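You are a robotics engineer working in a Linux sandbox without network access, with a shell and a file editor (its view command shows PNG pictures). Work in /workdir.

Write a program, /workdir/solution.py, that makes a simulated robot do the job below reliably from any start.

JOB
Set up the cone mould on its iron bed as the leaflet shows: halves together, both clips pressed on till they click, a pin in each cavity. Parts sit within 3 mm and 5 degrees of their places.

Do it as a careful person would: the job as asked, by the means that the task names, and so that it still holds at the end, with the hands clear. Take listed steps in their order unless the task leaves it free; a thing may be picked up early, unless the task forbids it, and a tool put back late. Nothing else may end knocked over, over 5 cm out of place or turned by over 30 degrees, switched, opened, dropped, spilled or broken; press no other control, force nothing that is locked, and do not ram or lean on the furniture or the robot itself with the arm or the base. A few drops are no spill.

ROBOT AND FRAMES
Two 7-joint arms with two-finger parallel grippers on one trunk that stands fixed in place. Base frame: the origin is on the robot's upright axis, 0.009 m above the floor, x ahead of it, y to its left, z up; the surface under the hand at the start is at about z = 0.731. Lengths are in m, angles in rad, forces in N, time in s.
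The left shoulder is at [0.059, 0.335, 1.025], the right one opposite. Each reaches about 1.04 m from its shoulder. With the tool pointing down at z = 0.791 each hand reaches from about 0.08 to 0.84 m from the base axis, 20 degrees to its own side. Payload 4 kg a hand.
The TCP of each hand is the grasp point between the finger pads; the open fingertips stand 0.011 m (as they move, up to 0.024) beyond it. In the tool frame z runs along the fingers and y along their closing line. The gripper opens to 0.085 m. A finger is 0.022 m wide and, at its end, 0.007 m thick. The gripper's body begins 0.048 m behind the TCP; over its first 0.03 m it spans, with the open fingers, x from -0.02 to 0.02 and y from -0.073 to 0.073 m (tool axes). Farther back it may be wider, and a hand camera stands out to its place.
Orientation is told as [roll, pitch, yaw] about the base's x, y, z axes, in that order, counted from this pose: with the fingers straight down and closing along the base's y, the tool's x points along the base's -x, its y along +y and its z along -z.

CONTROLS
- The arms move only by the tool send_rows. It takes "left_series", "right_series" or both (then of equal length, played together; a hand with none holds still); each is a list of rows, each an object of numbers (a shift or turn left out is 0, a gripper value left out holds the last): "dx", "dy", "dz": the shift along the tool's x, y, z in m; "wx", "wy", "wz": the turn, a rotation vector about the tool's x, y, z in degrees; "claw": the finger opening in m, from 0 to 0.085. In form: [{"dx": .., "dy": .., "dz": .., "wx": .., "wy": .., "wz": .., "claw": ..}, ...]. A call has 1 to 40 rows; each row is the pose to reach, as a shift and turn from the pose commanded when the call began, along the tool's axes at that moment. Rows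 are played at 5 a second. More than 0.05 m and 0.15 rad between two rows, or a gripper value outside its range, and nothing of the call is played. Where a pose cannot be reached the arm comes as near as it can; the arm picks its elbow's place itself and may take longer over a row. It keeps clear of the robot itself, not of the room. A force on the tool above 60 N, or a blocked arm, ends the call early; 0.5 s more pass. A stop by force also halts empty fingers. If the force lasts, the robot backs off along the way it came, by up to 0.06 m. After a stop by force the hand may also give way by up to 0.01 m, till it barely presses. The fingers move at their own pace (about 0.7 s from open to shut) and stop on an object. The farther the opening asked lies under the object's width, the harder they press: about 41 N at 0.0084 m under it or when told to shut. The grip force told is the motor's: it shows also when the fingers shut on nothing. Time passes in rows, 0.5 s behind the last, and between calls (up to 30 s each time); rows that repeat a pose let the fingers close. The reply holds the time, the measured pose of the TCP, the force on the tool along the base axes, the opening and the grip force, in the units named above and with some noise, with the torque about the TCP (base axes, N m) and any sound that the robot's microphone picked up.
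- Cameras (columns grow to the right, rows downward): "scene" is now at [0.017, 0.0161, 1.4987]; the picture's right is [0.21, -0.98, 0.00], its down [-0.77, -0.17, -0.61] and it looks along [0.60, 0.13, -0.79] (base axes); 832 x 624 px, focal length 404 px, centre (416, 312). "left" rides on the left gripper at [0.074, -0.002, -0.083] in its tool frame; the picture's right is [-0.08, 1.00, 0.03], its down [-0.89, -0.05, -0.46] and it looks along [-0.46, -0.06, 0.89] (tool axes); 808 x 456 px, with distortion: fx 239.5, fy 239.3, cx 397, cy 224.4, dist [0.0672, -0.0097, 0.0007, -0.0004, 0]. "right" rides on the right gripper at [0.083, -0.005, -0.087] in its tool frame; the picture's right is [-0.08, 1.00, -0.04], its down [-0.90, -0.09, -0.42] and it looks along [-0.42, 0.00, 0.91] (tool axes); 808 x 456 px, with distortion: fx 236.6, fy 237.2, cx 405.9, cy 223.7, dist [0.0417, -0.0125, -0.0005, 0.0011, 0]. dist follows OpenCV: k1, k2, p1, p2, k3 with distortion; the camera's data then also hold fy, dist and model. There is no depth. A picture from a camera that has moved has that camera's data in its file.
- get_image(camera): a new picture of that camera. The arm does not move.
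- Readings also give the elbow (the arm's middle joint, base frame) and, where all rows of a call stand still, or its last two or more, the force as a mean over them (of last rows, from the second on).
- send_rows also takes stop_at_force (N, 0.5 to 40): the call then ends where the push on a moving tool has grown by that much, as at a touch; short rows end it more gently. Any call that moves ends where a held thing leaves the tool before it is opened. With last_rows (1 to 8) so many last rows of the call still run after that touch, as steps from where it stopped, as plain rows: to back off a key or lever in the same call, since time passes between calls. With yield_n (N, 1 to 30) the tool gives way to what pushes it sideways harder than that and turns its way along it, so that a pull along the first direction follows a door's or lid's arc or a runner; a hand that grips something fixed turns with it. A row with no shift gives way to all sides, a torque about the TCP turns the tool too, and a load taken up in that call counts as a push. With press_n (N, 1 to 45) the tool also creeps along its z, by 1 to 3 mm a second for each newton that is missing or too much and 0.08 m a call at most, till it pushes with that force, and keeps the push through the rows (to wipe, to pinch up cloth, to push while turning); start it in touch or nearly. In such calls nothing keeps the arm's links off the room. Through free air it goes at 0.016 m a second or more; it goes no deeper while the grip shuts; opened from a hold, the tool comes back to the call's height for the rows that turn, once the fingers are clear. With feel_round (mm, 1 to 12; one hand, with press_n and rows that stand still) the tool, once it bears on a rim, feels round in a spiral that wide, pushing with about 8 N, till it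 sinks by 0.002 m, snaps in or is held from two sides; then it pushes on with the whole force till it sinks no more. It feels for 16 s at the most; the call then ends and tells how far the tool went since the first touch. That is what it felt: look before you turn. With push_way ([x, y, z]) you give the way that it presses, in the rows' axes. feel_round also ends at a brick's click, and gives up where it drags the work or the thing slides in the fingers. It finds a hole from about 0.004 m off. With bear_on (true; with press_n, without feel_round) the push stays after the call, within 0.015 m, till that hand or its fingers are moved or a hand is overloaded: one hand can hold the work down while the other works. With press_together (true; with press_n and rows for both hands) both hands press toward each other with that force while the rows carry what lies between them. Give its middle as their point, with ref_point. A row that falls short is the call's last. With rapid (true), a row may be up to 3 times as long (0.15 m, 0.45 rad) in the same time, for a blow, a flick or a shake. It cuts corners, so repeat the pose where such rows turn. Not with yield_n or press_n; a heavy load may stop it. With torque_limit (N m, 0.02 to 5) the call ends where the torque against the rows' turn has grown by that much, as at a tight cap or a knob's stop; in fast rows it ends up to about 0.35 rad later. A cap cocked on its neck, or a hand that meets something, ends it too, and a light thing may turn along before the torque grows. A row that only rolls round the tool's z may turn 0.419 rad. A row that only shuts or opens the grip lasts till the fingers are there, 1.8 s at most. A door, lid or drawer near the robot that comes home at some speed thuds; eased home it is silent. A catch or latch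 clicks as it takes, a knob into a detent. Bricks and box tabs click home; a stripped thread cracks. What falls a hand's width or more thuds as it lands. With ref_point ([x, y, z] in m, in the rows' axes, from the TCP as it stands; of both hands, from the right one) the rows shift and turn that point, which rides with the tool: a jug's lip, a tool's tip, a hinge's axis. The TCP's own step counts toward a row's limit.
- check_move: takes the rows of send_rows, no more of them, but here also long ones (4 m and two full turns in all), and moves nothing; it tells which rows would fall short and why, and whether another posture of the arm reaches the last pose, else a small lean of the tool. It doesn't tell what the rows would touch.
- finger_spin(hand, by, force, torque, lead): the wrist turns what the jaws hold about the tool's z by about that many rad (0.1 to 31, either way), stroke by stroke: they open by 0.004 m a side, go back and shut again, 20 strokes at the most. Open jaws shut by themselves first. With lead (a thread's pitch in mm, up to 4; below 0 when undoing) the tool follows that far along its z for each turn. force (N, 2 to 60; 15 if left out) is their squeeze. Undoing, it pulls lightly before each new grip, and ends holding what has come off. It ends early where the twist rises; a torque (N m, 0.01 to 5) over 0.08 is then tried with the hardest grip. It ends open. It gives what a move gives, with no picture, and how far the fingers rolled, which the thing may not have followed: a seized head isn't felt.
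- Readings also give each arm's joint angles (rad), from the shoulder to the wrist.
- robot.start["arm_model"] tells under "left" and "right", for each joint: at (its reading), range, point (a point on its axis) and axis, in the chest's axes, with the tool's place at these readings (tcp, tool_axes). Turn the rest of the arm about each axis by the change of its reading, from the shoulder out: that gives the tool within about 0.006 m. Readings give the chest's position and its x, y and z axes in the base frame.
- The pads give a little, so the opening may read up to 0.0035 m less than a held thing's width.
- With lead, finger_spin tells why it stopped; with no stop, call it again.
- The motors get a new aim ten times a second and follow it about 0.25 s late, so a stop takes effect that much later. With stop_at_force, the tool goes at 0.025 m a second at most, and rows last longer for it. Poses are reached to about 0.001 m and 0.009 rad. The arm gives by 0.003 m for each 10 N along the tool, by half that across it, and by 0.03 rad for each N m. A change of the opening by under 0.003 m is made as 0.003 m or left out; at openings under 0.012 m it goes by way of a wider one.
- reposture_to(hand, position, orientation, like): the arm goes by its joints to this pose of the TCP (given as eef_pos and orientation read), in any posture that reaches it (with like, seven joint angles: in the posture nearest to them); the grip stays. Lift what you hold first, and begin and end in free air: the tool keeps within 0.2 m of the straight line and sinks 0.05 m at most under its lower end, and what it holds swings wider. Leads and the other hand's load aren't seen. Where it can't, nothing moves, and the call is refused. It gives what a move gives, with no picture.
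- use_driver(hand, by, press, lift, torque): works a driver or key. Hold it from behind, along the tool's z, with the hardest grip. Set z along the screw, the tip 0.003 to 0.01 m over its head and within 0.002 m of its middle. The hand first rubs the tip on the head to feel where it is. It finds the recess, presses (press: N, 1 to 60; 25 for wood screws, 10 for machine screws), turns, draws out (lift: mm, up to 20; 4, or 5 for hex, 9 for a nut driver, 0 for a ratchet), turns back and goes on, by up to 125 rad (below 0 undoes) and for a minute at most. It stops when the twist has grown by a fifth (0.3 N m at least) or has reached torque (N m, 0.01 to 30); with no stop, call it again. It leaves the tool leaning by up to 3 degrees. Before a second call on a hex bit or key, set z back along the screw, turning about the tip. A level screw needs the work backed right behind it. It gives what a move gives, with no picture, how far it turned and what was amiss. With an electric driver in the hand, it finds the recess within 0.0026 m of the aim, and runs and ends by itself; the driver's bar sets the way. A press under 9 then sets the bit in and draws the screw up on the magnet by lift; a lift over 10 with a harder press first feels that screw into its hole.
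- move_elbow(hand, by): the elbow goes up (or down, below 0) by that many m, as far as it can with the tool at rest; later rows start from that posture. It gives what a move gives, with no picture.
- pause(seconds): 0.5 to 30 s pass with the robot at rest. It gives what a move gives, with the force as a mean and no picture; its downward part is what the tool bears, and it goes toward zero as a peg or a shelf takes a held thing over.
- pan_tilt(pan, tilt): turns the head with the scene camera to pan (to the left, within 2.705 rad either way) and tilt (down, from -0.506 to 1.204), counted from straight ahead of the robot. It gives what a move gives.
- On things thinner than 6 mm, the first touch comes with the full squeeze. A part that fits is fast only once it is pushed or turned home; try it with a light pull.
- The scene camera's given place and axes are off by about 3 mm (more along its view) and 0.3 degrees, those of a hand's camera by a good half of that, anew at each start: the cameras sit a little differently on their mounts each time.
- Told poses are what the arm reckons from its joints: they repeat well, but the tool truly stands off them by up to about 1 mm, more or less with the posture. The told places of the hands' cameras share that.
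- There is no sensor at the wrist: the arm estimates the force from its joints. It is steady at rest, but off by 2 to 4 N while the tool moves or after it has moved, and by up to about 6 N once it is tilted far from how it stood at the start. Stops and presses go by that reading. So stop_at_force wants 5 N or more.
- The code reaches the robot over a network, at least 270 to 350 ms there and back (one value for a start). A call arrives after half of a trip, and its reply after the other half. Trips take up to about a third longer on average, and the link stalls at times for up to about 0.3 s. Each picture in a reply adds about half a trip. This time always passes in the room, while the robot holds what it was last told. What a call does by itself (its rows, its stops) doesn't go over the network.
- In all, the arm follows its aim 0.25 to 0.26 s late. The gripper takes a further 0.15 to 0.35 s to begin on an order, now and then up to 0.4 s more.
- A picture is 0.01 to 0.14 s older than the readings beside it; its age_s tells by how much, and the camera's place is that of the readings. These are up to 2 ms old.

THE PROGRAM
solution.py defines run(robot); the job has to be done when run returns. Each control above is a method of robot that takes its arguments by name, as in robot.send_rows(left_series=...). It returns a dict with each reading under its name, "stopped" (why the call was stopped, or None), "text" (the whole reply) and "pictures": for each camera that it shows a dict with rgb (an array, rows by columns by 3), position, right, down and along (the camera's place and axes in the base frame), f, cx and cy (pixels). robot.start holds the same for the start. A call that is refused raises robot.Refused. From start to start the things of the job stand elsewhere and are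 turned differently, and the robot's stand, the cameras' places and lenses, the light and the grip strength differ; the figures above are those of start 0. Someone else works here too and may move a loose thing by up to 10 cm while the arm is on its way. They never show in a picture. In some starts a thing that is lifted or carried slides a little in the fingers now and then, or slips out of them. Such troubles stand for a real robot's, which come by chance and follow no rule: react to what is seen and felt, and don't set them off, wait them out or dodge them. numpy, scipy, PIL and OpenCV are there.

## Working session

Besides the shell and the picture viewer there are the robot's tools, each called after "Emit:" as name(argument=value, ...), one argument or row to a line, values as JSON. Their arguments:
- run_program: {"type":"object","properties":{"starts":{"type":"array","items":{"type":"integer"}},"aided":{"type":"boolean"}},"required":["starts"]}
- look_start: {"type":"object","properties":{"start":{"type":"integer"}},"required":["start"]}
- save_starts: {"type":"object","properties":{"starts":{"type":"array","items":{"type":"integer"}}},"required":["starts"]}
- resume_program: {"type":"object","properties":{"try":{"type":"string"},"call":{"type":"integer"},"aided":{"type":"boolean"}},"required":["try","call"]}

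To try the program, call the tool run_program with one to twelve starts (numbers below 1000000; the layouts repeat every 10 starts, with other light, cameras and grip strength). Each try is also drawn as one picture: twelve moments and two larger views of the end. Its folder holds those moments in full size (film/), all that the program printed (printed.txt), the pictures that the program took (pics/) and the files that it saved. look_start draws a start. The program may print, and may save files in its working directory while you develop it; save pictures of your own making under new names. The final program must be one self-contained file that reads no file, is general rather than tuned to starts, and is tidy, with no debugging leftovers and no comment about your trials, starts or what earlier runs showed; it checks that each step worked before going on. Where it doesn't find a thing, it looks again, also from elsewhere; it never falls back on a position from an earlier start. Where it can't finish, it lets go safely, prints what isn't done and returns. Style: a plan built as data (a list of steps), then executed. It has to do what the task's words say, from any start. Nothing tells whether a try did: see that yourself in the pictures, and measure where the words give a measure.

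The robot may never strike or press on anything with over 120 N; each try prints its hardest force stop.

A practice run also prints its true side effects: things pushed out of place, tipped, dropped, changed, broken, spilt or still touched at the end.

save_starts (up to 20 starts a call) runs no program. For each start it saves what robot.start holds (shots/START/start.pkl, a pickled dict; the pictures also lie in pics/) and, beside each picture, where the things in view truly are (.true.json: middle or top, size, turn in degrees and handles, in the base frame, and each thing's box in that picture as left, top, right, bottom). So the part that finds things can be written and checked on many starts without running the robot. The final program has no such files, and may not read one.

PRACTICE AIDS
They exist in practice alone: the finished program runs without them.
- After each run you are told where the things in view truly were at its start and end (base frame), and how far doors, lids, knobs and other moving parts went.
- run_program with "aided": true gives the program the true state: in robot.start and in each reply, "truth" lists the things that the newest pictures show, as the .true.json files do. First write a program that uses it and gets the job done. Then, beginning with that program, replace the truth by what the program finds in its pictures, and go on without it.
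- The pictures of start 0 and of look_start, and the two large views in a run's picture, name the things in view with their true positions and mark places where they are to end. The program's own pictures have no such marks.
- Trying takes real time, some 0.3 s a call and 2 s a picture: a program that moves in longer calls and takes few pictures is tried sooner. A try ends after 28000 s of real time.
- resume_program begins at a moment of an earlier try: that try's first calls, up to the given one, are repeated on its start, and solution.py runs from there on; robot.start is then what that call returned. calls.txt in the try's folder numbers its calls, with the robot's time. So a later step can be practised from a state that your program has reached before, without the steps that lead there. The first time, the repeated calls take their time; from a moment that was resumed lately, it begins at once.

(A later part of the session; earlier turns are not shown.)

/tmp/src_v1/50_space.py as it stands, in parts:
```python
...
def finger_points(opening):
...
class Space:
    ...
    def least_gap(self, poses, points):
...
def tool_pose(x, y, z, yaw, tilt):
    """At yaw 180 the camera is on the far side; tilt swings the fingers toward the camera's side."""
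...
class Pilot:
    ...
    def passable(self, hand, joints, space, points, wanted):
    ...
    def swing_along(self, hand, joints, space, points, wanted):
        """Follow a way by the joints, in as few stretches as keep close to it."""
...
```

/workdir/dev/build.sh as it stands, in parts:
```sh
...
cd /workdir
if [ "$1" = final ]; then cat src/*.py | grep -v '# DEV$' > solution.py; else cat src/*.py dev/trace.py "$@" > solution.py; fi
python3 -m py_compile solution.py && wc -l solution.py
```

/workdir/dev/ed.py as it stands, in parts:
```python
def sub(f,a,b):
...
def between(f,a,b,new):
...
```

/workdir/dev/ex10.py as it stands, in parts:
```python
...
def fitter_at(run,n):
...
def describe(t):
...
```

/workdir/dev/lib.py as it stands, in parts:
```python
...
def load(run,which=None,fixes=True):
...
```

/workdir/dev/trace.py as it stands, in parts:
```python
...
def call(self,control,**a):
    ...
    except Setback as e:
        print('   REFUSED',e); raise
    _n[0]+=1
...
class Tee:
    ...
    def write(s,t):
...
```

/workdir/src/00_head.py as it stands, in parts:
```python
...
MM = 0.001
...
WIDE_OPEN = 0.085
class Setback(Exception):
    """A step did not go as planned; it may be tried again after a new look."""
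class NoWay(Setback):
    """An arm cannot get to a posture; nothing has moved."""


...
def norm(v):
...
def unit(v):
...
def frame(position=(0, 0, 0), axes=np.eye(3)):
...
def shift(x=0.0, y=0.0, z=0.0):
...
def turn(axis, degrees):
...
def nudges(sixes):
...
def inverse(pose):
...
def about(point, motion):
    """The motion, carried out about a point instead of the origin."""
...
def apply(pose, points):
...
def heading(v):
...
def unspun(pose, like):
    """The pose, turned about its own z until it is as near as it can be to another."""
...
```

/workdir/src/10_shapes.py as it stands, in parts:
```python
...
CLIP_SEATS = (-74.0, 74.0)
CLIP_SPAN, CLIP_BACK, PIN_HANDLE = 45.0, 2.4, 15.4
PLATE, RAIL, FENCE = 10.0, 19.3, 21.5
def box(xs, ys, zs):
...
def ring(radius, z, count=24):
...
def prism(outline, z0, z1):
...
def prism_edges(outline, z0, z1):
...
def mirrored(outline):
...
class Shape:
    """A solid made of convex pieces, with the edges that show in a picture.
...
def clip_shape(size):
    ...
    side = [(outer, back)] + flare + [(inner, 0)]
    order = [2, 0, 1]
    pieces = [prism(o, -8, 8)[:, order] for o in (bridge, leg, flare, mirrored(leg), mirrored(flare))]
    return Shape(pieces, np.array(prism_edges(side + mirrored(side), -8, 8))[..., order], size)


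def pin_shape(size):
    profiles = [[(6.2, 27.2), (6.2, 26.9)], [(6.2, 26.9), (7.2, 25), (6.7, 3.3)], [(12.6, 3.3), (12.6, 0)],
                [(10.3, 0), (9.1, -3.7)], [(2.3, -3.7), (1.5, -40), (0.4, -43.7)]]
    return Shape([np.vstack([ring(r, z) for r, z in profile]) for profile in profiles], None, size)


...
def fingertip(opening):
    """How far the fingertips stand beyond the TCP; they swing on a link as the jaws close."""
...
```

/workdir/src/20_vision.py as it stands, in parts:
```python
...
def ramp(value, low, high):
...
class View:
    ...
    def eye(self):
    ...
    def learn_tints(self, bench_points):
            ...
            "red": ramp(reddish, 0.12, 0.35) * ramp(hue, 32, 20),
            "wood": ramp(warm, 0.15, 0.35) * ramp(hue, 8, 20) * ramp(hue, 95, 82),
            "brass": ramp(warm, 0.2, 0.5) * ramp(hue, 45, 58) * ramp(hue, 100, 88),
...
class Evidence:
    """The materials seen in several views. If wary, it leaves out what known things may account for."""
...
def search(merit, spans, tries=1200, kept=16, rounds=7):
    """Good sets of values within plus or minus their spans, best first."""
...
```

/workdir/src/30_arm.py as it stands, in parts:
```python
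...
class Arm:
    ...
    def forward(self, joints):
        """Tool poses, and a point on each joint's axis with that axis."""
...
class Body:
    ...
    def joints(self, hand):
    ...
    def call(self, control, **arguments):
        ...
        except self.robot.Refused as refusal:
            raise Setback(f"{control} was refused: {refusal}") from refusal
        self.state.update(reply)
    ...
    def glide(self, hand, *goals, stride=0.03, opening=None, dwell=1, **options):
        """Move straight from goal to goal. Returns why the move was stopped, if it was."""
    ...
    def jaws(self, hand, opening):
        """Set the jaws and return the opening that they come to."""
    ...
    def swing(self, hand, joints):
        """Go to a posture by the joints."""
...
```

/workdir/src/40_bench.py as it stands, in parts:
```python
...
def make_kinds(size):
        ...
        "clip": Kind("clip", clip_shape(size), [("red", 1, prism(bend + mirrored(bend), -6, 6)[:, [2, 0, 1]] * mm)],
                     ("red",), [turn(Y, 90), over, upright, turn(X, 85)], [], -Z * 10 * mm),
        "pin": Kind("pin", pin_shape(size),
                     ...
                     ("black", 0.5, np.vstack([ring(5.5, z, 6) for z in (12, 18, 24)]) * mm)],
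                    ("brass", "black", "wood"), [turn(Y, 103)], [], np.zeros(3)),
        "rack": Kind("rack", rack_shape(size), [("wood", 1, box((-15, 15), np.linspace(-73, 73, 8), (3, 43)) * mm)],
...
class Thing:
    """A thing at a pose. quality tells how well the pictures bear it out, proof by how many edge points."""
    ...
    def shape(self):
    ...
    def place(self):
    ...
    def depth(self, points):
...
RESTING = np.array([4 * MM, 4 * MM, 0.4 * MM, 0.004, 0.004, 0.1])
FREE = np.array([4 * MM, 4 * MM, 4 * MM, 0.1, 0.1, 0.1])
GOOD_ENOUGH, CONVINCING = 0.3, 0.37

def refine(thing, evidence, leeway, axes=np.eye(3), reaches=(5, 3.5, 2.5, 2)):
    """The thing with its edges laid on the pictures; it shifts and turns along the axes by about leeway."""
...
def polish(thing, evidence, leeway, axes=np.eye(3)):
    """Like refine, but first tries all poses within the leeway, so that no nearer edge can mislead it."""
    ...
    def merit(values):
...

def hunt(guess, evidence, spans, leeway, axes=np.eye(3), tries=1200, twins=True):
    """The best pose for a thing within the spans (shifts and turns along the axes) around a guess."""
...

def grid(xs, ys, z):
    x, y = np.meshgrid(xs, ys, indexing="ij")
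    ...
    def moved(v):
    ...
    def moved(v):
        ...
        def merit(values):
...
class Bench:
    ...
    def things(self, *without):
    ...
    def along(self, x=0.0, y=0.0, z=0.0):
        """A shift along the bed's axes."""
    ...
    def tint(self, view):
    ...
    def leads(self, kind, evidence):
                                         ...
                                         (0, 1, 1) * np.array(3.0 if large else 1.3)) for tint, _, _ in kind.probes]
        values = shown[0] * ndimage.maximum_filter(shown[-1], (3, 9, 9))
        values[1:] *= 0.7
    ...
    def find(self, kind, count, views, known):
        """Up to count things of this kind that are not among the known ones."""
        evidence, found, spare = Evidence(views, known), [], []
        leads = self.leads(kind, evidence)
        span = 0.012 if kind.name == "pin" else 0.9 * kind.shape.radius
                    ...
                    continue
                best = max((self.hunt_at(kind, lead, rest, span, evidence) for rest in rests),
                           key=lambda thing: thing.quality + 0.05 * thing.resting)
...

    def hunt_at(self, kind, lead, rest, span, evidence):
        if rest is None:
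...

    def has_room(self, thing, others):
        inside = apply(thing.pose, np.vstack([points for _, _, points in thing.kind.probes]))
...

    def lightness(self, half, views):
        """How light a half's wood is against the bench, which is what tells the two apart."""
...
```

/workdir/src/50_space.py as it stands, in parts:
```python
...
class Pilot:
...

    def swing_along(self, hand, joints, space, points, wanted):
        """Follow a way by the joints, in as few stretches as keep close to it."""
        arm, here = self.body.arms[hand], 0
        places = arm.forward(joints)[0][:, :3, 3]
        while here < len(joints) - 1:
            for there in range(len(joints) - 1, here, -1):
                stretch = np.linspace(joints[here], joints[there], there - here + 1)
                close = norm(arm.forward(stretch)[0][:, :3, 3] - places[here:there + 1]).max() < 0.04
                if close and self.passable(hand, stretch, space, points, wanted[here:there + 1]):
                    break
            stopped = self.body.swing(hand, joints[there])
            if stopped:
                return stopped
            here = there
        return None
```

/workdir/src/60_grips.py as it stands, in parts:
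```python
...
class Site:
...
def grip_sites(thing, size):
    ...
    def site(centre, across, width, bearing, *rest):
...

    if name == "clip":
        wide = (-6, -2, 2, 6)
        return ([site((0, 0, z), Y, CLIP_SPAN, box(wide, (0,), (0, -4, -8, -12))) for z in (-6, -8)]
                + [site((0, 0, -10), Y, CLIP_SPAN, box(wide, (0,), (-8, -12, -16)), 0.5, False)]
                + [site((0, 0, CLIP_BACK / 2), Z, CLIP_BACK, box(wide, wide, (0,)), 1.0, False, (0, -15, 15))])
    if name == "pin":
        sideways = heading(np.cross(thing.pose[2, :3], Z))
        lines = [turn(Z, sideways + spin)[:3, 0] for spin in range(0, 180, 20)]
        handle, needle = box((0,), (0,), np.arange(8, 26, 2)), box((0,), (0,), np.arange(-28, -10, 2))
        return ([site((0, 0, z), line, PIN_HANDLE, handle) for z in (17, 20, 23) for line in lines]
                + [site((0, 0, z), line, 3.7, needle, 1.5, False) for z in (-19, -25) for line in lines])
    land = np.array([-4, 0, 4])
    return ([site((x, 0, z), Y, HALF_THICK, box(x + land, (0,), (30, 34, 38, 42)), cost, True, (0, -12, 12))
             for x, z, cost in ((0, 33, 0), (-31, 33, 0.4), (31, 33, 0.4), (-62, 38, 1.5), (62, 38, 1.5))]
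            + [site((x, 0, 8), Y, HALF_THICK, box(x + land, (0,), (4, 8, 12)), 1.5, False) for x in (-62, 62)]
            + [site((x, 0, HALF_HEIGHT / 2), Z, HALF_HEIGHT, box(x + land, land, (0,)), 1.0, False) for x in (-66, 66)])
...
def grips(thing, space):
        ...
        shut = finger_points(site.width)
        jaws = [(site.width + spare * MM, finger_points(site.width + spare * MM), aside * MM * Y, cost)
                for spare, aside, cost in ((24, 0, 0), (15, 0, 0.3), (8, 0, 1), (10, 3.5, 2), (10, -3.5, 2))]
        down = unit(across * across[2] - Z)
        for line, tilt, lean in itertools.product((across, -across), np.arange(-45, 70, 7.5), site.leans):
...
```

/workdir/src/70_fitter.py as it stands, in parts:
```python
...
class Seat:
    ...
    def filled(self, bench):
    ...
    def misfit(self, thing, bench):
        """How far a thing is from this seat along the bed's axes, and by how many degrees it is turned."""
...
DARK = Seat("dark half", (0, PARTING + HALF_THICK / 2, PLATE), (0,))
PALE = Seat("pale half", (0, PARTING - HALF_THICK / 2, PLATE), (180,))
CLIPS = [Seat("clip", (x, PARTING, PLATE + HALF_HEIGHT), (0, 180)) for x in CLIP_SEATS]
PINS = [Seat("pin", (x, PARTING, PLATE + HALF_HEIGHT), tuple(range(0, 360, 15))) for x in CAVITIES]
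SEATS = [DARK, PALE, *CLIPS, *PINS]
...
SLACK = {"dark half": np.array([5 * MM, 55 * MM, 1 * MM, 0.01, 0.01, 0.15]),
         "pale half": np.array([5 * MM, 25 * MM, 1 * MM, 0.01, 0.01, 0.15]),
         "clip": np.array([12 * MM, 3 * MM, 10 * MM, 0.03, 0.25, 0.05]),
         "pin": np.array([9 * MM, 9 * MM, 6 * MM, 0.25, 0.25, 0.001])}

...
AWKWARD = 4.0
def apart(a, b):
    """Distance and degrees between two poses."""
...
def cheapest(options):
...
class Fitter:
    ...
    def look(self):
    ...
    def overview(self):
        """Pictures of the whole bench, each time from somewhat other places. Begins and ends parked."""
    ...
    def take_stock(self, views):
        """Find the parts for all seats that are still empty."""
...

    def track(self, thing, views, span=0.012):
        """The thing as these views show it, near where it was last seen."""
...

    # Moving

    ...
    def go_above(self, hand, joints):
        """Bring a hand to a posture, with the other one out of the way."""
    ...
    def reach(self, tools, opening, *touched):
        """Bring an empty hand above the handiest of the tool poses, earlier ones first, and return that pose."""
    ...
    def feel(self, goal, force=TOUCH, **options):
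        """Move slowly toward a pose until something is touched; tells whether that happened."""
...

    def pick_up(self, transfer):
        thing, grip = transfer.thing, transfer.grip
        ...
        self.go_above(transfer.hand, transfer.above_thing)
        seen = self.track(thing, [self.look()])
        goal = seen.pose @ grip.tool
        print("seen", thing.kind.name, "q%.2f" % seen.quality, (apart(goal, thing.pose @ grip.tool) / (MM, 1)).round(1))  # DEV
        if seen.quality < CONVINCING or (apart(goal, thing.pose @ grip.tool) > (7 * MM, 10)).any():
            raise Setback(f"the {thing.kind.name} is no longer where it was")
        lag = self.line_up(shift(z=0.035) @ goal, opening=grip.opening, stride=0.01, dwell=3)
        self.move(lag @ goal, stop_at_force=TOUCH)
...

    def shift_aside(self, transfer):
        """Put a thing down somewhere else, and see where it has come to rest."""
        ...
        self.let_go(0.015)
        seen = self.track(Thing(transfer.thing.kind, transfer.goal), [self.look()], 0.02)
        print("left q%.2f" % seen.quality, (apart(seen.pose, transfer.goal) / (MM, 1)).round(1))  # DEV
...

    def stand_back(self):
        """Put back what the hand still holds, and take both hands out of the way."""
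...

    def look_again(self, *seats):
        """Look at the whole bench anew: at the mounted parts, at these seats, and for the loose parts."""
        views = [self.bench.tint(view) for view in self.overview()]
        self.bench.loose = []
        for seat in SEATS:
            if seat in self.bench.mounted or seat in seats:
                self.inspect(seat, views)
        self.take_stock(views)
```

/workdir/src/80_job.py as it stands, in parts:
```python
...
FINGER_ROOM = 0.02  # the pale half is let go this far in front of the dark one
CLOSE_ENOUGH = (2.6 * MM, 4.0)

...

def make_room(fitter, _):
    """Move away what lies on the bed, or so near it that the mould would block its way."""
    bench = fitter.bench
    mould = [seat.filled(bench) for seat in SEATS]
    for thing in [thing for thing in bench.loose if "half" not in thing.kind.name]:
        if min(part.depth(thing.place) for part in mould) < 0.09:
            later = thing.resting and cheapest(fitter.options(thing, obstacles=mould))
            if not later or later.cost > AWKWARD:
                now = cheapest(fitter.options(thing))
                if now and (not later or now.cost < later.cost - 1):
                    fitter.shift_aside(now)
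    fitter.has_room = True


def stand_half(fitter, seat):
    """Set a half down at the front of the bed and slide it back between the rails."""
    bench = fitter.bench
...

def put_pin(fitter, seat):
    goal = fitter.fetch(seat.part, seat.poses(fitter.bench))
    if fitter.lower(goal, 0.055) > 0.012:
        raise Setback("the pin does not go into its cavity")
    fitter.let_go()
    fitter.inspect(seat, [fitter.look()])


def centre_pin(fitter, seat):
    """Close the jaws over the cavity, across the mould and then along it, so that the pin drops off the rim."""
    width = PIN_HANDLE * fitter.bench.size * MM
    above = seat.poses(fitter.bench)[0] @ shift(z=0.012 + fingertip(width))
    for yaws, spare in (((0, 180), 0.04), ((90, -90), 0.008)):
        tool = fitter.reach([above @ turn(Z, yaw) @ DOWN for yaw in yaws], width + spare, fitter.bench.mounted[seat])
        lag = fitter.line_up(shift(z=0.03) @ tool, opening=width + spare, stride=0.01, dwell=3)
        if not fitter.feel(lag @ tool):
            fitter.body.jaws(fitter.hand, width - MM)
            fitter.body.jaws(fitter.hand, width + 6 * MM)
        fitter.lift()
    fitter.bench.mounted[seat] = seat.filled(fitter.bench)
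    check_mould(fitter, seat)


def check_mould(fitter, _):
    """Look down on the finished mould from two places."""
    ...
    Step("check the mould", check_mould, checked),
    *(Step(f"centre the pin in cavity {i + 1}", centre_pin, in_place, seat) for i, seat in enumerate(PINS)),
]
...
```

View /workdir/pics/a.png

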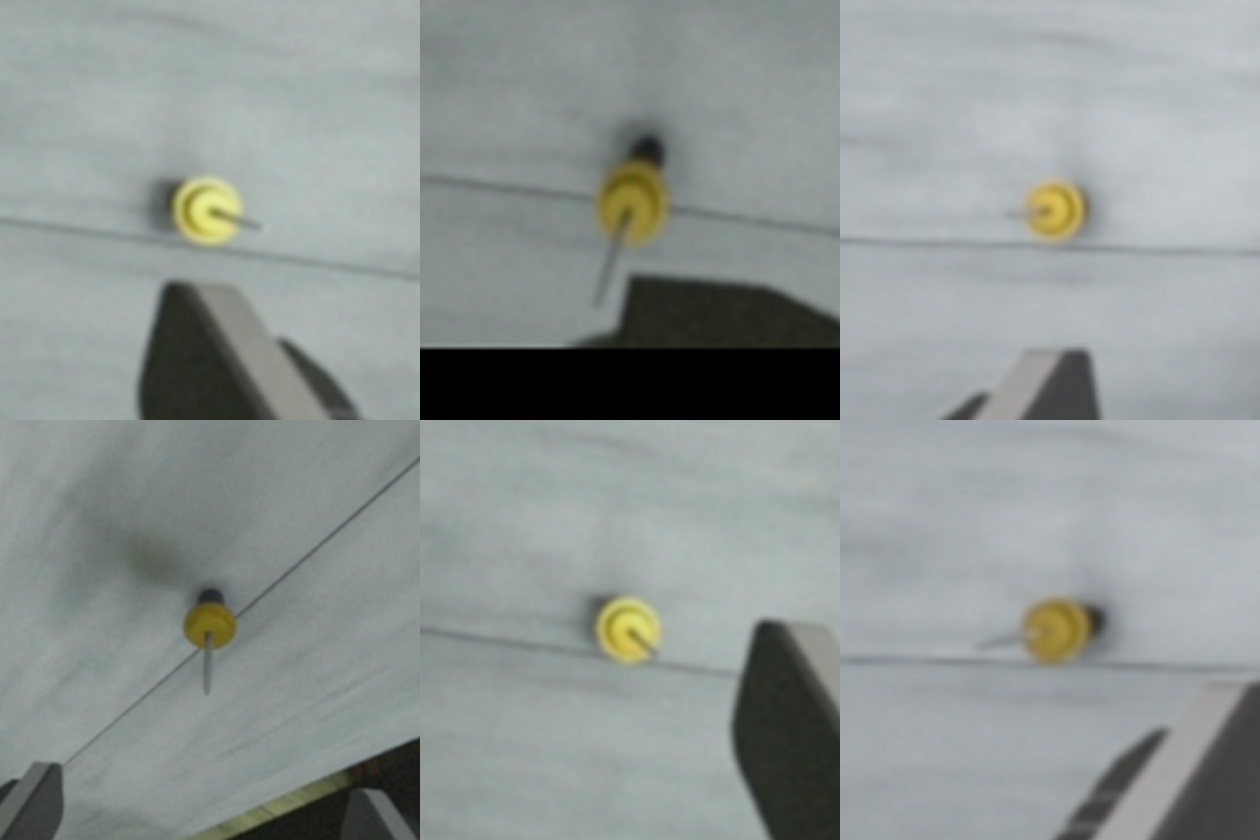

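```bash
cd /workdir && cat > /tmp/e.py <<'EOF'
import sys;sys.path.insert(0,'dev')
from ed import *
J='src/80_job.py';F='src/70_fitter.py';B='src/40_bench.py';G='src/60_grips.py';S='src/50_space.py';A='src/30_arm.py'
sub('src/20_vision.py','ramp(hue, 8, 20) * ramp(hue, 95, 82)','ramp(hue, -12, 2) * ramp(hue, 98, 85)')
sub('src/20_vision.py','"wood": ramp(warm, 0.15, 0.35)','"wood": ramp(warm, 0.13, 0.32)')
sub(B,'("red",), [turn(Y, 90)','("red", "wood"), [turn(Y, 90)')
sub(B,'[turn(Y, 103)], []','[turn(Y, 103), over], []')
sub(B,'values = shown[0] * ndimage.maximum_filter(shown[-1], (3, 9, 9))','values = shown[0] * (0.05 + ndimage.maximum_filter(shown[-1], (3, 9, 9)))')
between(B,'''                best = max((self.hunt_at''','''    def hunt_at''','''                guesses = [self.hunt_at(kind, lead, rest, span, evidence) for rest in rests]
                guesses = sorted((thing for thing in guesses if self.can_be(thing, evidence.known)), key=doubt)
                if guesses and guesses[0].quality > 0.55:
                    found.append(guesses[0])
                    evidence = Evidence(views, known + found)
                else:
                    spare += guesses
        for thing in sorted(spare, key=doubt):
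            if len(found) < count and thing.quality > GOOD_ENOUGH and self.can_be(thing, known + found):
                found.append(thing)
        return found

''')
sub(B,'''        evidence, found, spare = Evidence(views, known), [], []
''','''        def doubt(thing):
            return -thing.quality - 0.05 * thing.resting

        evidence, found, spare = Evidence(views, known), [], []
''')
between(B,'    def has_room(','    def lightness','''    def can_be(self, thing, others):
        """Whether the thing has room where it seems to be, and something there holds it up."""
        inside = apply(thing.pose, np.vstack([points for _, _, points in thing.kind.probes]))
        if inside[:, 2].min() < self.z - 3 * MM or max(np.mean(other.depth(inside) < 0) for other in others) > 0.2:
            return False
        skin = apply(thing.pose, thing.shape.skin)
        if min(other.depth(skin).min() for other in others) < 3 * MM:
            return True
        feet = (skin[skin[:, 2] < self.z + 4 * MM] - thing.place)[:, :2].astype(np.float32) / MM
        return len(feet) > 2 and cv2.pointPolygonTest(cv2.convexHull(feet), (0, 0), True) > -4

''')
between(B,'def hunt(','def grid(','''def hunt(guess, evidence, spans, leeway, axes=np.eye(3), tries=1200, expected=False):
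    """The best pose for a thing within the spans (shifts and turns along the axes) around a guess.

    Where the thing is expected at the guess, another pose has to be clearly better to be believed."""
    kind, pivot = guess.kind, frame(guess.place, axes)
    onward = inverse(pivot) @ guess.pose
    values, merits = search(lambda v: evidence.merit(kind.probes, pivot @ nudges(v) @ onward), np.array(spans), tries)
    best, tried = replace(guess, quality=0.0), []
    for pose in (pivot @ nudges(values) @ onward)[merits > max(0.1, 0.75 * merits[0])]:
        corners = apply(pose, kind.shape.corners)
        if len(tried) < 3 and all(tree.query(corners)[0].max() > 10 * MM for tree in tried):
            tried.append(cKDTree(corners))
            found = max((refine(replace(guess, pose=pose @ twin), evidence, leeway, axes)
                         for twin in kind.twins[:1 if expected else None]), key=lambda thing: thing.proof)
            best = max(best, found, key=lambda thing: thing.quality)
    if best.quality > 0.15:
        best = max(best, polish(best, evidence, leeway, axes), key=lambda thing: thing.quality)
    if expected:
        there = polish(guess, evidence, leeway, axes)
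        return best if best.quality > there.quality + 0.08 else there
    return best


''')
between(F,'    def track(','    # Moving','''    def track(self, thing, views):
        """The thing as these views show it, near where it was last seen."""
        span = thing.shape.radius / 2
        spans = (span, span, 0, 0, 0, 0.4) if thing.resting else (span, span, 2 * MM, 0.1, 0.1, 0.4)
        leeway = RESTING if thing.resting else FREE * (1, 1, 0.3, 0.6, 0.6, 1)
        seen = hunt(thing, Evidence(views, self.bench.things(thing), wary=False), spans, leeway, expected=True)
        return replace(seen, pose=unspun(seen.pose, thing.pose)) if thing.kind.name == "pin" else seen

    def inspect(self, seat, views):
        """See whether a part is at its seat or just short of it, and note where exactly."""
        bench, slack = self.bench, SLACK[seat.part]
        guess = bench.mounted.pop(seat, seat.filled(bench))
        evidence = Evidence(views, bench.things(), wary=False)
        seen = hunt(guess, evidence, slack, np.minimum(slack / 2, FREE), bench.bed.pose[:3, :3], expected=True)
        off, turned = seat.misfit(seen, bench)
        print("inspect", seat.part, "q%.2f" % seen.quality, (off / MM).round(1), "%.1f" % turned)  # DEV
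        if seen.quality > CONVINCING and (np.abs(off) < slack[:3] + 3 * MM).all() and turned < np.degrees(slack[3:].max()) + 2:
            bench.mounted[seat] = seen

''')
sub(F,'[self.look()], 0.02)','[self.look()])')
sub(F,"if seen.quality < CONVINCING or (apart(goal","if seen.quality < GOOD_ENOUGH or (apart(goal")
sub(F,'[9 * MM, 9 * MM, 6 * MM, 0.25, 0.25, 0.001]','[7 * MM, 7 * MM, 5 * MM, 0.17, 0.17, 0.001]')
sub(F,'10 * MM, 0.03, 0.25, 0.05]','8 * MM, 0.03, 0.15, 0.05]')
EOF
python3 /tmp/e.py; cat > dev/insp.py <<'EOF'
"""replay all inspections of the runs, wary or not"""
from ex10 import *
import re,io,contextlib
rows=[]
for run in sorted(glob.glob('runs/'+sys.argv[1])):
    L=open(run+'/log.txt').read().split('\n');ims=[];fresh=True;groups=[]
    for i,l in enumerate(L):
        if ' image ' in l:
            if not fresh: ims=[]
            fresh=True;ims.append(int(re.findall(r'#(\d+)',l)[0]))
        elif l.startswith('inspect'):
            if fresh: groups.append((list(ims),[]))
            groups[-1][1].append(l);fresh=False
        elif not l.startswith('   #'): fresh=False
    multi=0
    for ims,ls in groups:
        if len(ims)>2:
            multi+=1
            if multi>2: continue
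        F=fitter_at(run.split('/')[1],ims[-1]);B=F.bench
        b,vs=load(run,ims);[B.tint(v) for v in vs];m0=dict(B.mounted)
        if len(ims)>1: seats=SEATS
        else:
            parts=[re.findall(r'inspect (.*) q',l)[0] for l in ls];seats=[]
            for p in parts:
                if p=='pin': seats.append([s for s in PINS[::-1] if s not in m0][0])
                elif p=='clip': seats.append([s for s in CLIPS if s in m0][-1])
                else: seats.append(DARK if 'dark' in p else PALE)
        s=''
        for seat in seats:
            o=io.StringIO()
            with contextlib.redirect_stdout(o): F.inspect(seat,vs)
            there=seat in m0 or len(ims)==1
            rows.append((seat.part,there,min(len(ims),3),float(re.findall(r'q(\S+)',o.getvalue())[0]),seat in B.mounted,run[-2:],ims[-1],o.getvalue().strip().split(' q')[1]))
for k in sorted({r[:3] for r in rows}):
    R=sorted([r for r in rows if r[:3]==k],key=lambda r:r[3]*(1 if k[1] else -1))
    print(k,len(R),'wrong',[r[5:] for r in R if r[4]!=k[1]][:3],'med',R[len(R)//2][3],'worst',[r[5:] for r in R[:2]])
EOF
time python3 dev/insp.py '01[23]_*'
```

```text
('clip', False, 3) 11 wrong [] med 0.12 worst [('41', 65, '0.31 [-7.3  5.1 -8.2] 8.6'), ('49', 115, '0.28 [ 2.7  0.2 -3.1] 1.8')]
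('clip', True, 1) 23 wrong [] med 0.63 worst [('48', 102, '0.54 [-0.1  0.7  1.6] 0.7'), ('40', 89, '0.58 [-1.8  0.2  1.1] 1.2')]
('clip', True, 2) 16 wrong [] med 0.66 worst [('53', 204, '0.59 [-0.  -0.5  0.2] 2.8'), ('48', 263, '0.61 [-0.4  0.6 -0.1] 1.5')]
('clip', True, 3) 15 wrong [] med 0.69 worst [('46', 199, '0.62 [ 0.2 -0.2 -0.9] 0.8'), ('47', 267, '0.64 [-0.1  0.6 -0.4] 1.6')]
('dark half', True, 1) 23 wrong [] med 0.79 worst [('48', 79, '0.65 [-0.4  0.4 -0.5] 0.2'), ('40', 35, '0.68 [ 0.  -1.3 -0.3] 0.2')]
('dark half', True, 2) 8 wrong [] med 0.83 worst [('45', 276, '0.72 [-0.4 -0.4  0.6] 0.4'), ('53', 204, '0.79 [-0.1  1.   0.2] 1.0')]
('dark half', True, 3) 13 wrong [] med 0.77 worst [('49', 49, '0.67 [-0.9 -0.2 -0.3] 0.5'), ('46', 255, '0.68 [-0.  -0.6 -0.3] 0.4')]
('pale half', False, 3) 1 wrong [('49', 49, '0.54 [-1.  19.  -0.2] 0.4')] med 0.54 worst [('49', 49, '0.54 [-1.  19.  -0.2] 0.4')]
('pale half', True, 1) 54 wrong [] med 0.86 worst [('49', 100, '0.76 [ 1.2 -0.4 -0.6] 0.7'), ('53', 122, '0.76 [ 0.   0.6 -1.3] 0.5')]
('pale half', True, 2) 8 wrong [] med 0.82 worst [('40', 252, '0.70 [ 0.3 -1.3 -0.5] 0.2'), ('45', 276, '0.80 [-0.3  0.1  0.2] 0.2')]
('pale half', True, 3) 12 wrong [] med 0.8 worst [('49', 115, '0.72 [ 0.1 -0.7 -0.5] 0.4'), ('47', 267, '0.75 [-0.8 -0.6 -0. ] 0.4')]
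('pin', False, 3) 40 wrong [] med 0.23 worst [('46', 199, '0.39 [11.1 -8.  -3.2] 14.0'), ('41', 65, '0.33 [ 1.8  3.  -2.9] 5.3')]
('pin', True, 1) 34 wrong [] med 0.68 worst [('45', 234, '0.51 [ 1.  -0.   0.3] 3.4'), ('44', 256, '0.52 [-0.   0.4  0.9] 1.2')]
('pin', True, 2) 32 wrong [('47', 275, '0.45 [ 19.   -3.1 -11.5] 29.7')] med 0.68 worst [('47', 275, '0.45 [ 19.   -3.1 -11.5] 29.7'), ('53', 204, '0.63 [-0.1  0.2 -0.7] 0.3')]
('pin', True, 3) 12 wrong [('47', 267, '0.47 [19.7 -5.4 -7.6] 25.7')] med 0.7 worst [('47', 267, '0.47 [19.7 -5.4 -7.6] 25.7'), ('47', 267, '0.63 [-2.2  0.3  3.3] 1.5')]
real	1m26.010s
user	1m24.808s
sys	0m1.055s
```

```bash
cd /workdir && cat > /tmp/e.py <<'EOF'
import sys;sys.path.insert(0,'dev')
from ed import *
J='src/80_job.py';F='src/70_fitter.py';B='src/40_bench.py';G='src/60_grips.py';S='src/50_space.py';A='src/30_arm.py'
sub(B,'0.3, 0.37','0.3, 0.41')
sub(F,'''        if seen.quality > CONVINCING and (np.abs(off) < slack[:3] + 3 * MM).all() and turned < np.degrees(slack[3:].max()) + 2:
''','''        near = (np.abs(off) < slack[:3] + 3 * MM).all() and off[1] < 0.01 and turned < np.degrees(slack[3:].max()) + 2
        if near and seen.quality > CONVINCING:
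''')
# refusals
sub('src/00_head.py','''    """An arm cannot get to a posture; nothing has moved."""''','''    """An arm cannot get where it is to go; the call has moved nothing."""''')
sub(A,'raise Setback(f"{control} was refused','raise NoWay(f"{control} was refused')
between(S,'    def swing_along',None,'''    def swing_along(self, hand, joints, space, points, wanted):
        """Follow a way by the joints, in as few stretches as keep close to it and as the robot accepts."""
        arm, here, longest = self.body.arms[hand], 0, len(joints)
        poses = arm.forward(joints)[0]
        while here < len(joints) - 1:
            for there in range(min(here + longest, len(joints) - 1), here, -1):
                stretch = np.linspace(joints[here], joints[there], there - here + 1)
                close = norm((arm.forward(stretch)[0] - poses[here:there + 1])[:, :3, 3]).max() < 0.04
                if close and self.passable(hand, stretch, space, points, wanted[here:there + 1]):
                    break
            try:
                stopped = self.body.swing(hand, joints[there])
            except NoWay:
                if there > here + 1:
                    longest = (there - here) // 2
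                    continue
                stopped = self.body.glide(hand, poses[there], dwell=0)
            if stopped:
                return stopped
            here, longest = there, 2 * longest
        return None


''')
# grips
between(G,'    if name == "clip":','    land = ','''    if name == "clip":
        wide, leg = (-6, -2, 2, 6), CLIP_SPAN / 2 - 1
        return ([site((0, 0, z), Y, CLIP_SPAN, box(wide, (0,), (0, -4, -8, -12))) for z in (-6, -8)]
                + [site((0, 0, -10), Y, CLIP_SPAN, box(wide, (0,), (-8, -12, -16)), 0.5, False)]
                + [site((0, 0, CLIP_BACK / 2), Z, CLIP_BACK, box(wide, wide, (0,)), 1.0, False, (0, -15, 15))]
                + [site((0, y, z), X, CLIP_WIDTH, box((0,), (y,), np.add(wide, z)), 1.0, False, (0, -15, 15))
                   for y in (-leg, leg) for z in (-6, -18)])
    if name == "pin":
        sideways = heading(np.cross(thing.pose[2, :3], Z))
        lines = [turn(Z, sideways + spin)[:3, 0] for spin in range(0, 180, 20)]
        handle, needle = box((0,), (0,), np.arange(8, 26, 2)), box((0,), (0,), np.arange(-28, -10, 2))
        return ([site((0, 0, z), line, PIN_HANDLE, handle) for z in (17, 20, 23) for line in lines]
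                + [site((0, 0, z), line, 3.7, needle, 1.5, False) for z in (-19, -25) for line in lines]
                + [site((0, 0, (PIN_TOP - PIN_POINT) / 2), Z, PIN_TOP + PIN_POINT, ring(1, 0, 4), 3.0, False)])
''')
sub(G,'''        jaws = [(site.width + spare * MM, finger_points(site.width + spare * MM), aside * MM * Y, cost)
                for spare, aside, cost in ((24, 0, 0), (15, 0, 0.3), (8, 0, 1), (10, 3.5, 2), (10, -3.5, 2))]
''','''        jaws = [(opening := min(site.width + spare * MM, WIDE_OPEN), finger_points(opening), aside * MM * Y, cost)
                for spare, aside, cost in ((24, 0, 0), (15, 0, 0.3), (8, 0, 1), (10, 3.5, 2), (10, -3.5, 2))]
''')
sub('src/10_shapes.py','CLIP_SPAN, CLIP_BACK, PIN_HANDLE = 45.0, 2.4, 15.4','CLIP_SPAN, CLIP_WIDTH, CLIP_BACK = 45.0, 16.0, 2.4\nPIN_HANDLE, PIN_TOP, PIN_POINT = 15.4, 27.2, 43.7')
sub('src/10_shapes.py','''    profiles = [[(6.2, 27.2), (6.2, 26.9)],''','''    profiles = [[(6.2, PIN_TOP), (6.2, 26.9)],''')
sub('src/10_shapes.py','(0.4, -43.7)','(0.4, -PIN_POINT)')
sub('src/10_shapes.py','''    order = [2, 0, 1]
    pieces = [prism(o, -8, 8)[:, order] for o in (bridge, leg, flare, mirrored(leg), mirrored(flare))]
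    return Shape(pieces, np.array(prism_edges(side + mirrored(side), -8, 8))[..., order], size)''','''    order, faces = [2, 0, 1], (-CLIP_WIDTH / 2, CLIP_WIDTH / 2)
    pieces = [prism(o, *faces)[:, order] for o in (bridge, leg, flare, mirrored(leg), mirrored(flare))]
    return Shape(pieces, np.array(prism_edges(side + mirrored(side), *faces))[..., order], size)''')
# pins
between(J,'def put_pin(','def check_mould','''def put_pin(fitter, seat):
    """Lower a pin into its cavity. If its plug comes down on the rim, try a little to each side."""
    bench = fitter.bench
    goal = fitter.fetch(seat.part, seat.poses(bench))
    heights = [fitter.lower(goal, 0.055)]
    if heights[0] > 0.012:
        raise Setback("the pin does not go into its cavity")
    aims = [bench.along(x * MM, y * MM) @ goal for x, y in PROBES]
    while min(heights) > RIM and np.ptp(heights) < RIM and len(heights) < len(aims):
        heights.append(fitter.lower(aims[len(heights)], heights[0] + 5 * MM))
    if heights[-1] > RIM:
        fitter.lower(aims[np.argmax(np.array(heights) < min(heights) + RIM)], heights[0] + 5 * MM)
    fitter.let_go()
    fitter.inspect(seat, [fitter.look()])


def reseat_pin(fitter, seat):
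    fitter.bench.loose.append(fitter.bench.mounted.pop(seat))
    put_pin(fitter, seat)
    check_mould(fitter, seat)


''')
sub(J,'Step(f"centre the pin in cavity {i + 1}", centre_pin,','Step(f"set the pin in cavity {i + 1} straight", reseat_pin,')
sub(J,'CLOSE_ENOUGH = ','''RIM = 2.2 * MM      # a pin that stops higher than this may stand on the rim of its cavity
PROBES = [(0, 0), (1.8, 0), (-1.8, 0), (0, 1.8), (0, -1.8), (2.2, 2.2), (-2.2, -2.2), (2.2, -2.2), (-2.2, 2.2)]
CLOSE_ENOUGH = ''')
EOF
python3 /tmp/e.py; python3 dev/ex10.py | cut -c1-150
```

```text
[0.6941 0.016  0.7489] [0.0093 0.0452 0.0122] [0.015, 0.078, 0.263]
0 None
[0.6867 0.3361 0.7528] [-0.2299  0.0178  0.0127] [0.116, 0.061, 0.025]
1.2 z19 o8 tilt 15 roll 0 [np.float64(inf), np.float64(inf)] fing [0.0055] bulk [-0.0005]
1.2 z19 o8 tilt -15 roll -0 [np.float64(inf), np.float64(inf)] fing [0.0055] bulk [-0.0005]
1.2 z19 o8 tilt 8 roll 0 [np.float64(inf), np.float64(inf)] fing [0.0055] bulk [-0.0005]
1.2 z19 o8 tilt -8 roll -0 [np.float64(inf), np.float64(inf)] fing [0.0055] bulk [-0.0005]
1.2 z19 o8 tilt 0 roll 0 [np.float64(inf), np.float64(inf)] fing [0.0055] bulk [-0.0005]
1.2 z19 o8 tilt -0 roll -0 [np.float64(inf), np.float64(inf)] fing [0.0055] bulk [-0.0005]
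1.2 z19 o8 tilt 22 roll 0 [np.float64(inf), np.float64(inf)] fing [0.0055] bulk [-0.0005]
1.2 z19 o8 tilt -22 roll -0 [np.float64(inf), np.float64(inf)] fing [0.0055] bulk [-0.0005]
1.3 z22 o8 tilt 15 roll 0 [np.float64(inf), np.float64(inf)] fing [0.0065] bulk [-0.0005]
1.3 z22 o8 tilt -15 roll -0 [np.float64(inf), np.float64(inf)] fing [0.0065] bulk [-0.0005]
1.4 z22 o8 tilt 8 roll 0 [np.float64(inf), np.float64(inf)] fing [0.0065] bulk [-0.0005]
1.4 z22 o8 tilt -8 roll -0 [np.float64(inf), np.float64(inf)] fing [0.0065] bulk [-0.0005]
29 None
```

```bash
cd /workdir && cat > /tmp/e.py <<'EOF'
import sys;sys.path.insert(0,'dev')
from ed import *
J='src/80_job.py';F='src/70_fitter.py';B='src/40_bench.py';G='src/60_grips.py';S='src/50_space.py';A='src/30_arm.py'
sub(G,'''
                + [site((0, 0, (PIN_TOP - PIN_POINT) / 2), Z, PIN_TOP + PIN_POINT, ring(1, 0, 4), 3.0, False)])''',')')
sub(G,'''(opening := min(site.width + spare * MM, WIDE_OPEN), finger_points(opening),''','(site.width + spare * MM, finger_points(site.width + spare * MM),')
sub('src/10_shapes.py','PIN_HANDLE, PIN_TOP, PIN_POINT = 15.4, 27.2, 43.7','PIN_HANDLE, PIN_COLLAR = 15.4, 25.2')
between('src/10_shapes.py','    profiles = [[','    return Shape([np.vstack([ring','''    profiles = [[(6.2, 27.2), (6.2, 26.9)], [(6.2, 26.9), (7.2, 25), (6.7, 3.3)], [(PIN_COLLAR / 2, 3.3), (PIN_COLLAR / 2, 0)],
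                [(10.3, 0), (9.1, -3.7)], [(2.3, -3.7), (1.5, -40), (0.4, -43.7)]]
''')
open(G,'a').write('''def rolled(pin, length):
    """A lying pin after its collar has rolled this far; like a cone, it goes round a point beyond its handle."""
    radius = 4.4 * pin.shape.corners[:, 0].max()
    return replace(pin, pose=about(apply(pin.pose, radius * Z), turn(Z, np.degrees(length / radius))) @ pin.pose)


''')
between(F,'    def shift_aside','    def stand_back','''    def note_loose(self, expected):
        """See where a thing that was just moved has come to rest."""
        seen = self.track(expected, [self.look()])
        print("left q%.2f" % seen.quality, (apart(seen.pose, expected.pose) / (MM, 1)).round(1))  # DEV
        if seen.quality < GOOD_ENOUGH:
            raise Setback(f"the {seen.kind.name} did not stay where it was put")
        self.bench.loose.append(seen)

    def shift_aside(self, transfer):
        self.carry(transfer)
        self.lower(transfer.goal)
        self.let_go(0.015)
        self.note_loose(Thing(transfer.thing.kind, transfer.goal))

    def way_out(self, pin):
        """Which way (1 or -1) a pin has to roll to come where it can be gripped; 0 if neither helps."""
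        space, ways = self.space(pin), [1, -1]
        for length in np.arange(1, 8) * 0.012:
            ways = [way for way in ways if space.least_gap(rolled(pin, way * length).pose[None], pin.shape.skin)[0] > 0
                    or not pin.resting]
            for way in ways:
                if self.options(rolled(pin, way * length)):
                    return way
        return 0

    def roll(self, pin, way):
        """Roll a pin a short way with the shut fingertips on its collar."""
        print("ROLL", pin.place, way)  # DEV
        ahead = unit(rolled(pin, way * MM).place - pin.place)
        crest = pin.place + Z * (PIN_COLLAR / 2 * self.bench.size * MM + fingertip(0))
        tool = self.reach([tool_pose(*(crest - behind * MM * ahead), heading(ahead) + yaw, 0)
                           for behind in (6, 0, -3) for yaw in (0, 180, 25, 205, -25, 155)], 0, pin)
        tool = self.confirm(pin, inverse(pin.pose) @ tool)
        length = (crest - tool[:3, 3]) @ ahead + 8 * MM
        lag = self.line_up(shift(z=0.012) @ tool, opening=0, stride=0.01, dwell=3)
        self.feel(lag @ shift(z=-4 * MM) @ tool, 5, stride=1.5 * MM)
        self.feel(frame(2 * length * ahead - MM * Z) @ self.body.aims[self.hand], 15, stride=3 * MM)
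        self.lift()
        self.body.jaws(self.hand, WIDE_OPEN)
        self.bench.loose.remove(pin)
        self.note_loose(rolled(pin, way * length))

    def free_up(self, things):
        """Do something about things that no hand can take: move a neighbour away, or roll one out."""
        neighbours = [other for other in self.bench.loose
                      if other not in things and min(other.depth(thing.place) for thing in things) < 0.07]
        clearing = cheapest(option for other in neighbours for option in self.options(other))
        if clearing:
            return self.shift_aside(clearing)
        for thing in things:
            way = thing.kind.name == "pin" and abs(thing.pose[2, 2]) < 0.6 and self.way_out(thing)
            if way:
                return self.roll(thing, way)
        raise Setback(f"neither hand can take the {things[0].kind.name} as it lies")

    def fetch(self, part, goals):
        """Hold a part above one of the goals and return that goal. What lies awkwardly is moved first."""
        for detours in range(8):
            things = [thing for thing in self.bench.loose if thing.kind.name == part]
            if not things:
                raise Setback(f"no loose {part} is to be seen")
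            things = [thing for thing in things if not thing.resting] or things
            direct = cheapest(option for thing in things for option in self.options(thing, goals))
            detour = None
            if not direct or (direct.cost > AWKWARD and direct.thing is not self.put_aside):
                detour = cheapest(option for thing in things for option in self.options(thing))
            if direct and (not detour or direct.cost < detour.cost + 2):
                self.carry(direct)
                return direct.goal
            if detour:
                self.shift_aside(detour)
            else:
                self.free_up(things)
        raise Setback(f"the {part} does not come to lie where it can be taken")

''')
sub(F,'for detours in range(8):','just_moved = False\n        for _ in range(8):')
sub(F,'direct.thing is not self.put_aside','not just_moved')
sub(F,'''            if detour:
                self.shift_aside(detour)
''','''            just_moved = bool(detour)
            if detour:
                self.shift_aside(detour)
''')
between(F,'    def pick_up','        lag = self.line_up(shift(z=0.035)','''    def confirm(self, thing, tool):
        """Look at a thing from just above, and return where a tool pose given in its frame now is."""
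        seen = self.track(thing, [self.look()])
        print("seen", thing.kind.name, "q%.2f" % seen.quality, (apart(seen.pose @ tool, thing.pose @ tool) / (MM, 1)).round(1))  # DEV
        if seen.quality < GOOD_ENOUGH or (apart(seen.pose @ tool, thing.pose @ tool) > (7 * MM, 10)).any():
            raise Setback(f"the {thing.kind.name} is no longer where it was")
        return seen.pose @ tool

    def pick_up(self, transfer):
        thing, grip = transfer.thing, transfer.grip
        self.transfer = transfer
        self.go_above(transfer.hand, transfer.above_thing)
        goal = self.confirm(thing, grip.tool)
''')
sub(F,'''        tool = self.confirm(pin, inverse(pin.pose) @ tool)
        length = (crest - tool[:3, 3]) @ ahead + 8 * MM
''','''        length = (crest - tool[:3, 3]) @ ahead + 8 * MM
        tool = self.confirm(pin, inverse(pin.pose) @ tool)
''')
between(F,'    def look_again',None,'''    def look_again(self, *seats):
        """Look at the whole bench anew: at the mounted parts, at seats like these, and for the loose parts."""
        views = [self.bench.tint(view) for view in self.overview()]
        self.bench.loose = []
        for seat in SEATS:
            if seat in self.bench.mounted or any(other and other.part == seat.part for other in seats):
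                self.inspect(seat, views)
        self.take_stock(views)
        self.has_room = PALE in self.bench.mounted


''')
between(J,'def make_room','def stand_half','''def make_room(fitter, _):
    """Move away what lies on the bed, or so near it that the mould would block its way."""
    bench = fitter.bench
    mould = [seat.filled(bench) for seat in SEATS]
    first = PALE if DARK in bench.mounted else DARK
    for thing in [thing for thing in bench.loose if thing.kind.name != first.part]:
        if bench.bed.depth(apply(thing.pose, thing.shape.skin)).min() < 0.05:
            later = thing.resting and cheapest(fitter.options(thing, obstacles=mould[:1] if "half" in thing.kind.name else mould))
            if not later or later.cost > AWKWARD:
                now = cheapest(fitter.options(thing))
                if now and (not later or now.cost < later.cost - 1):
                    fitter.shift_aside(now)
    fitter.has_room = True


''')
sub('dev/trace.py',"print('   REFUSED',e); raise","print('REFUSED',e,np.round(a.get('position',0),3),self.joints(a.get('hand','left')),np.round(a.get('like',0),2)); raise")
EOF
python3 /tmp/e.py; dev/build.sh dev/main.py; cat > dev/ex12.py <<'EOF'
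from ex10 import *
for run,n,xy in (('start46',250,(0.694,0.016)),('start47',280,(0.687,0.335))):
    F=fitter_at(run,n);B=F.bench
    t=min(B.loose,key=lambda t:norm(t.place[:2]-xy));t0=time.time()
    w=F.way_out(t);print(w,time.time()-t0)
    for l in (12,24,36,48): print(describe(cheapest(F.options(rolled(t,w*l*MM)))))
EOF
python3 dev/ex12.py
```

```text
2237 solution.py
1 2.4824111461639404
None
pin [0.717 0.018 0.749]>[0.47  0.079 0.749] 4.9 l c[  0 -24] o15 tilt 7>7 az -73>0 g2.0
pin [0.728 0.022 0.749]>[0.47  0.079 0.749] 4.4 r c[  0 -24] o15 tilt 29>29 az 86>146 g2.3
pin [0.737 0.029 0.749]>[0.47  0.079 0.749] 4.0 l c[  0 -24] o15 tilt 24>24 az 10>56 g2.7
-1 2.6898303031921387
None
pin [0.693 0.314 0.753]>[0.523 0.072 0.752] 3.0 l c[  0 -23] o15 tilt -29>-29 az 46>43 g2.4
pin [0.692 0.302 0.753]>[0.523 0.072 0.752] 2.6 l c[  0 -18] o24 tilt -15>-15 az -11>-0 g1.5
pin [0.689 0.291 0.753]>[0.523 0.072 0.752] 2.6 l c[  0 -18] o24 tilt -21>-21 az 49>73 g1.8
```

Emit:
run_program(
  starts=[46,47,49],
)

```text
start 46: the program ran to its end; ended at 965 s after 369 calls; force stops 0; side effects: none; picture: runs/014_start46/film.png
truly, at the start (base frame, m): dark mould half middle [0.396, 0.32, 0.759], turned 20.0 degrees; pale mould half middle [0.81, -0.254, 0.759], turned -46.0 degrees; piercing pin middle [0.62, 0.235, 0.751], turned -71.0 degrees; piercing pin middle [0.756, 0.349, 0.751], turned 45.0 degrees; piercing pin middle [0.693, 0.01, 0.751], turned 171.0 degrees; piercing pin middle [0.558, 0.197, 0.751], turned -11.0 degrees; red spring clip middle [0.659, -0.19, 0.745], turned 5.0 degrees; red spring clip middle [0.545, -0.068, 0.745], turned -66.0 degrees; ring burr middle [0.618, -0.427, 0.749], turned -111.0 degrees;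 burr spindle middle [0.762, -0.404, 0.817], turned -84.0 degrees; mould leaflet middle [0.864, 0.046, 0.873], turned -83.0 degrees
truly, at the end (base frame, m): dark mould half middle [0.653, 0.022, 0.768], turned -84.0 degrees; pale mould half middle [0.639, 0.02, 0.768], turned -83.0 degrees; piercing pin middle [0.65, 0.006, 0.782], turned 42.0 degrees; piercing pin middle [0.646, 0.035, 0.782], turned 80.0 degrees; piercing pin middle [0.643, 0.064, 0.782], turned 106.0 degrees; piercing pin middle [0.653, -0.022, 0.782], turned 4.0 degrees; red spring clip middle [0.656, -0.048, 0.777], turned -84.0 degrees; red spring clip middle [0.64, 0.09, 0.777], turned -83.0 degrees; ring burr middle [0.618, -0.427, 0.749], turned -111.0 degrees
#152 put a pin in cavity 4: the left arm was stopped on its way: stopped in row 7 (left hand): the held thing left the tool; the commanded pose is now the 
#292 put a pin in cavity 1: the right arm was stopped on its way: stopped (right hand): the held thing left the tool; the commanded pose is now the measure
#329 put a pin in cavity 1: the hand was stopped: stopped in row 6 (right hand): the held thing left the tool; the commanded pose is now the measured one
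#369 The cone mould is set up.

start 47: the program ran to its end; ended at 758 s after 302 calls; force stops 0; side effects: none; picture: runs/014_start47/film.png
truly, at the start (base frame, m): dark mould half middle [0.551, 0.27, 0.762], turned -6.0 degrees; pale mould half middle [0.43, -0.068, 0.762], turned -140.0 degrees; piercing pin middle [0.498, 0.396, 0.755], turned -114.0 degrees; piercing pin middle [0.525, 0.14, 0.755], turned -78.0 degrees; piercing pin middle [0.693, 0.338, 0.755], turned -59.0 degrees; piercing pin middle [0.614, 0.43, 0.755], turned -175.0 degrees; red spring clip middle [0.689, -0.166, 0.748], turned -122.0 degrees; red spring clip middle [0.76, -0.246, 0.748], turned -56.0 degrees
truly, at the end (base frame, m): dark mould half middle [0.696, 0.106, 0.772], turned -85.0 degrees; pale mould half middle [0.681, 0.105, 0.772], turned -84.0 degrees; piercing pin middle [0.689, 0.121, 0.785], turned 82.0 degrees; piercing pin middle [0.692, 0.092, 0.785], turned 76.0 degrees; piercing pin middle [0.687, 0.149, 0.785], turned 20.0 degrees; piercing pin middle [0.695, 0.063, 0.785], turned 84.0 degrees; red spring clip middle [0.684, 0.175, 0.781], turned 94.0 degrees; red spring clip middle [0.697, 0.037, 0.781], turned -85.0 degrees; ring burr middle [0.627, -0.351, 0.752], turned -65.0 degrees
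#182 put a pin in cavity 3: the hand was stopped: stopped in row 6 (left hand): the held thing left the tool; the commanded pose is now the measured one
#198 put a pin in cavity 3: neither hand can take the pin as it lies
#221 put a pin in cavity 3: the hand was stopped: stopped in row 6 (left hand): the held thing left the tool; the commanded pose is now the measured one
#302 The cone mould is set up.

start 49: the program ran to its end; ended at 775 s after 282 calls; force stops 0; side effects: none; picture: runs/014_start49/film.png
truly, at the start (base frame, m): dark mould half middle [0.501, -0.106, 0.761], turned 162.0 degrees; pale mould half middle [0.692, -0.178, 0.761], turned 50.0 degrees; piercing pin middle [0.542, 0.079, 0.754], turned -52.0 degrees; piercing pin middle [0.694, 0.177, 0.754], turned -69.0 degrees; piercing pin middle [0.676, 0.1, 0.754], turned 49.0 degrees; piercing pin middle [0.785, 0.076, 0.754], turned 60.0 degrees; red spring clip middle [0.526, -0.029, 0.747], turned -170.0 degrees; red spring clip middle [0.71, -0.292, 0.747], turned -116.0 degrees; burr spindle middle [0.674, -0.486, 0.816], turned -97.0 degrees; ring burr middle [0.528, -0.523, 0.751], turned -55.0 degrees; powder drawer middle [0.553, -0.605, 0.756], turned -74.0 degrees
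truly, at the end (base frame, m): dark mould half middle [0.666, -0.047, 0.77], turned -97.0 degrees; pale mould half middle [0.651, -0.045, 0.77], turned -97.0 degrees; piercing pin middle [0.656, -0.089, 0.784], turned 71.0 degrees; piercing pin middle [0.66, -0.061, 0.784], turned 54.0 degrees; piercing pin middle [0.667, -0.004, 0.784], turned 69.0 degrees; piercing pin middle [0.663, -0.033, 0.784], turned 69.0 degrees; red spring clip middle [0.67, 0.022, 0.779], turned 84.0 degrees; red spring clip middle [0.652, -0.115, 0.779], turned -98.0 degrees; ring burr middle [0.528, -0.523, 0.751], turned -55.0 degrees; powder drawer middle [0.553, -0.605, 0.756], turned -74.0 degrees; burr spindle middle [0.674, -0.486, 0.816], turned -97.0 degrees
#282 The cone mould is set up.
```

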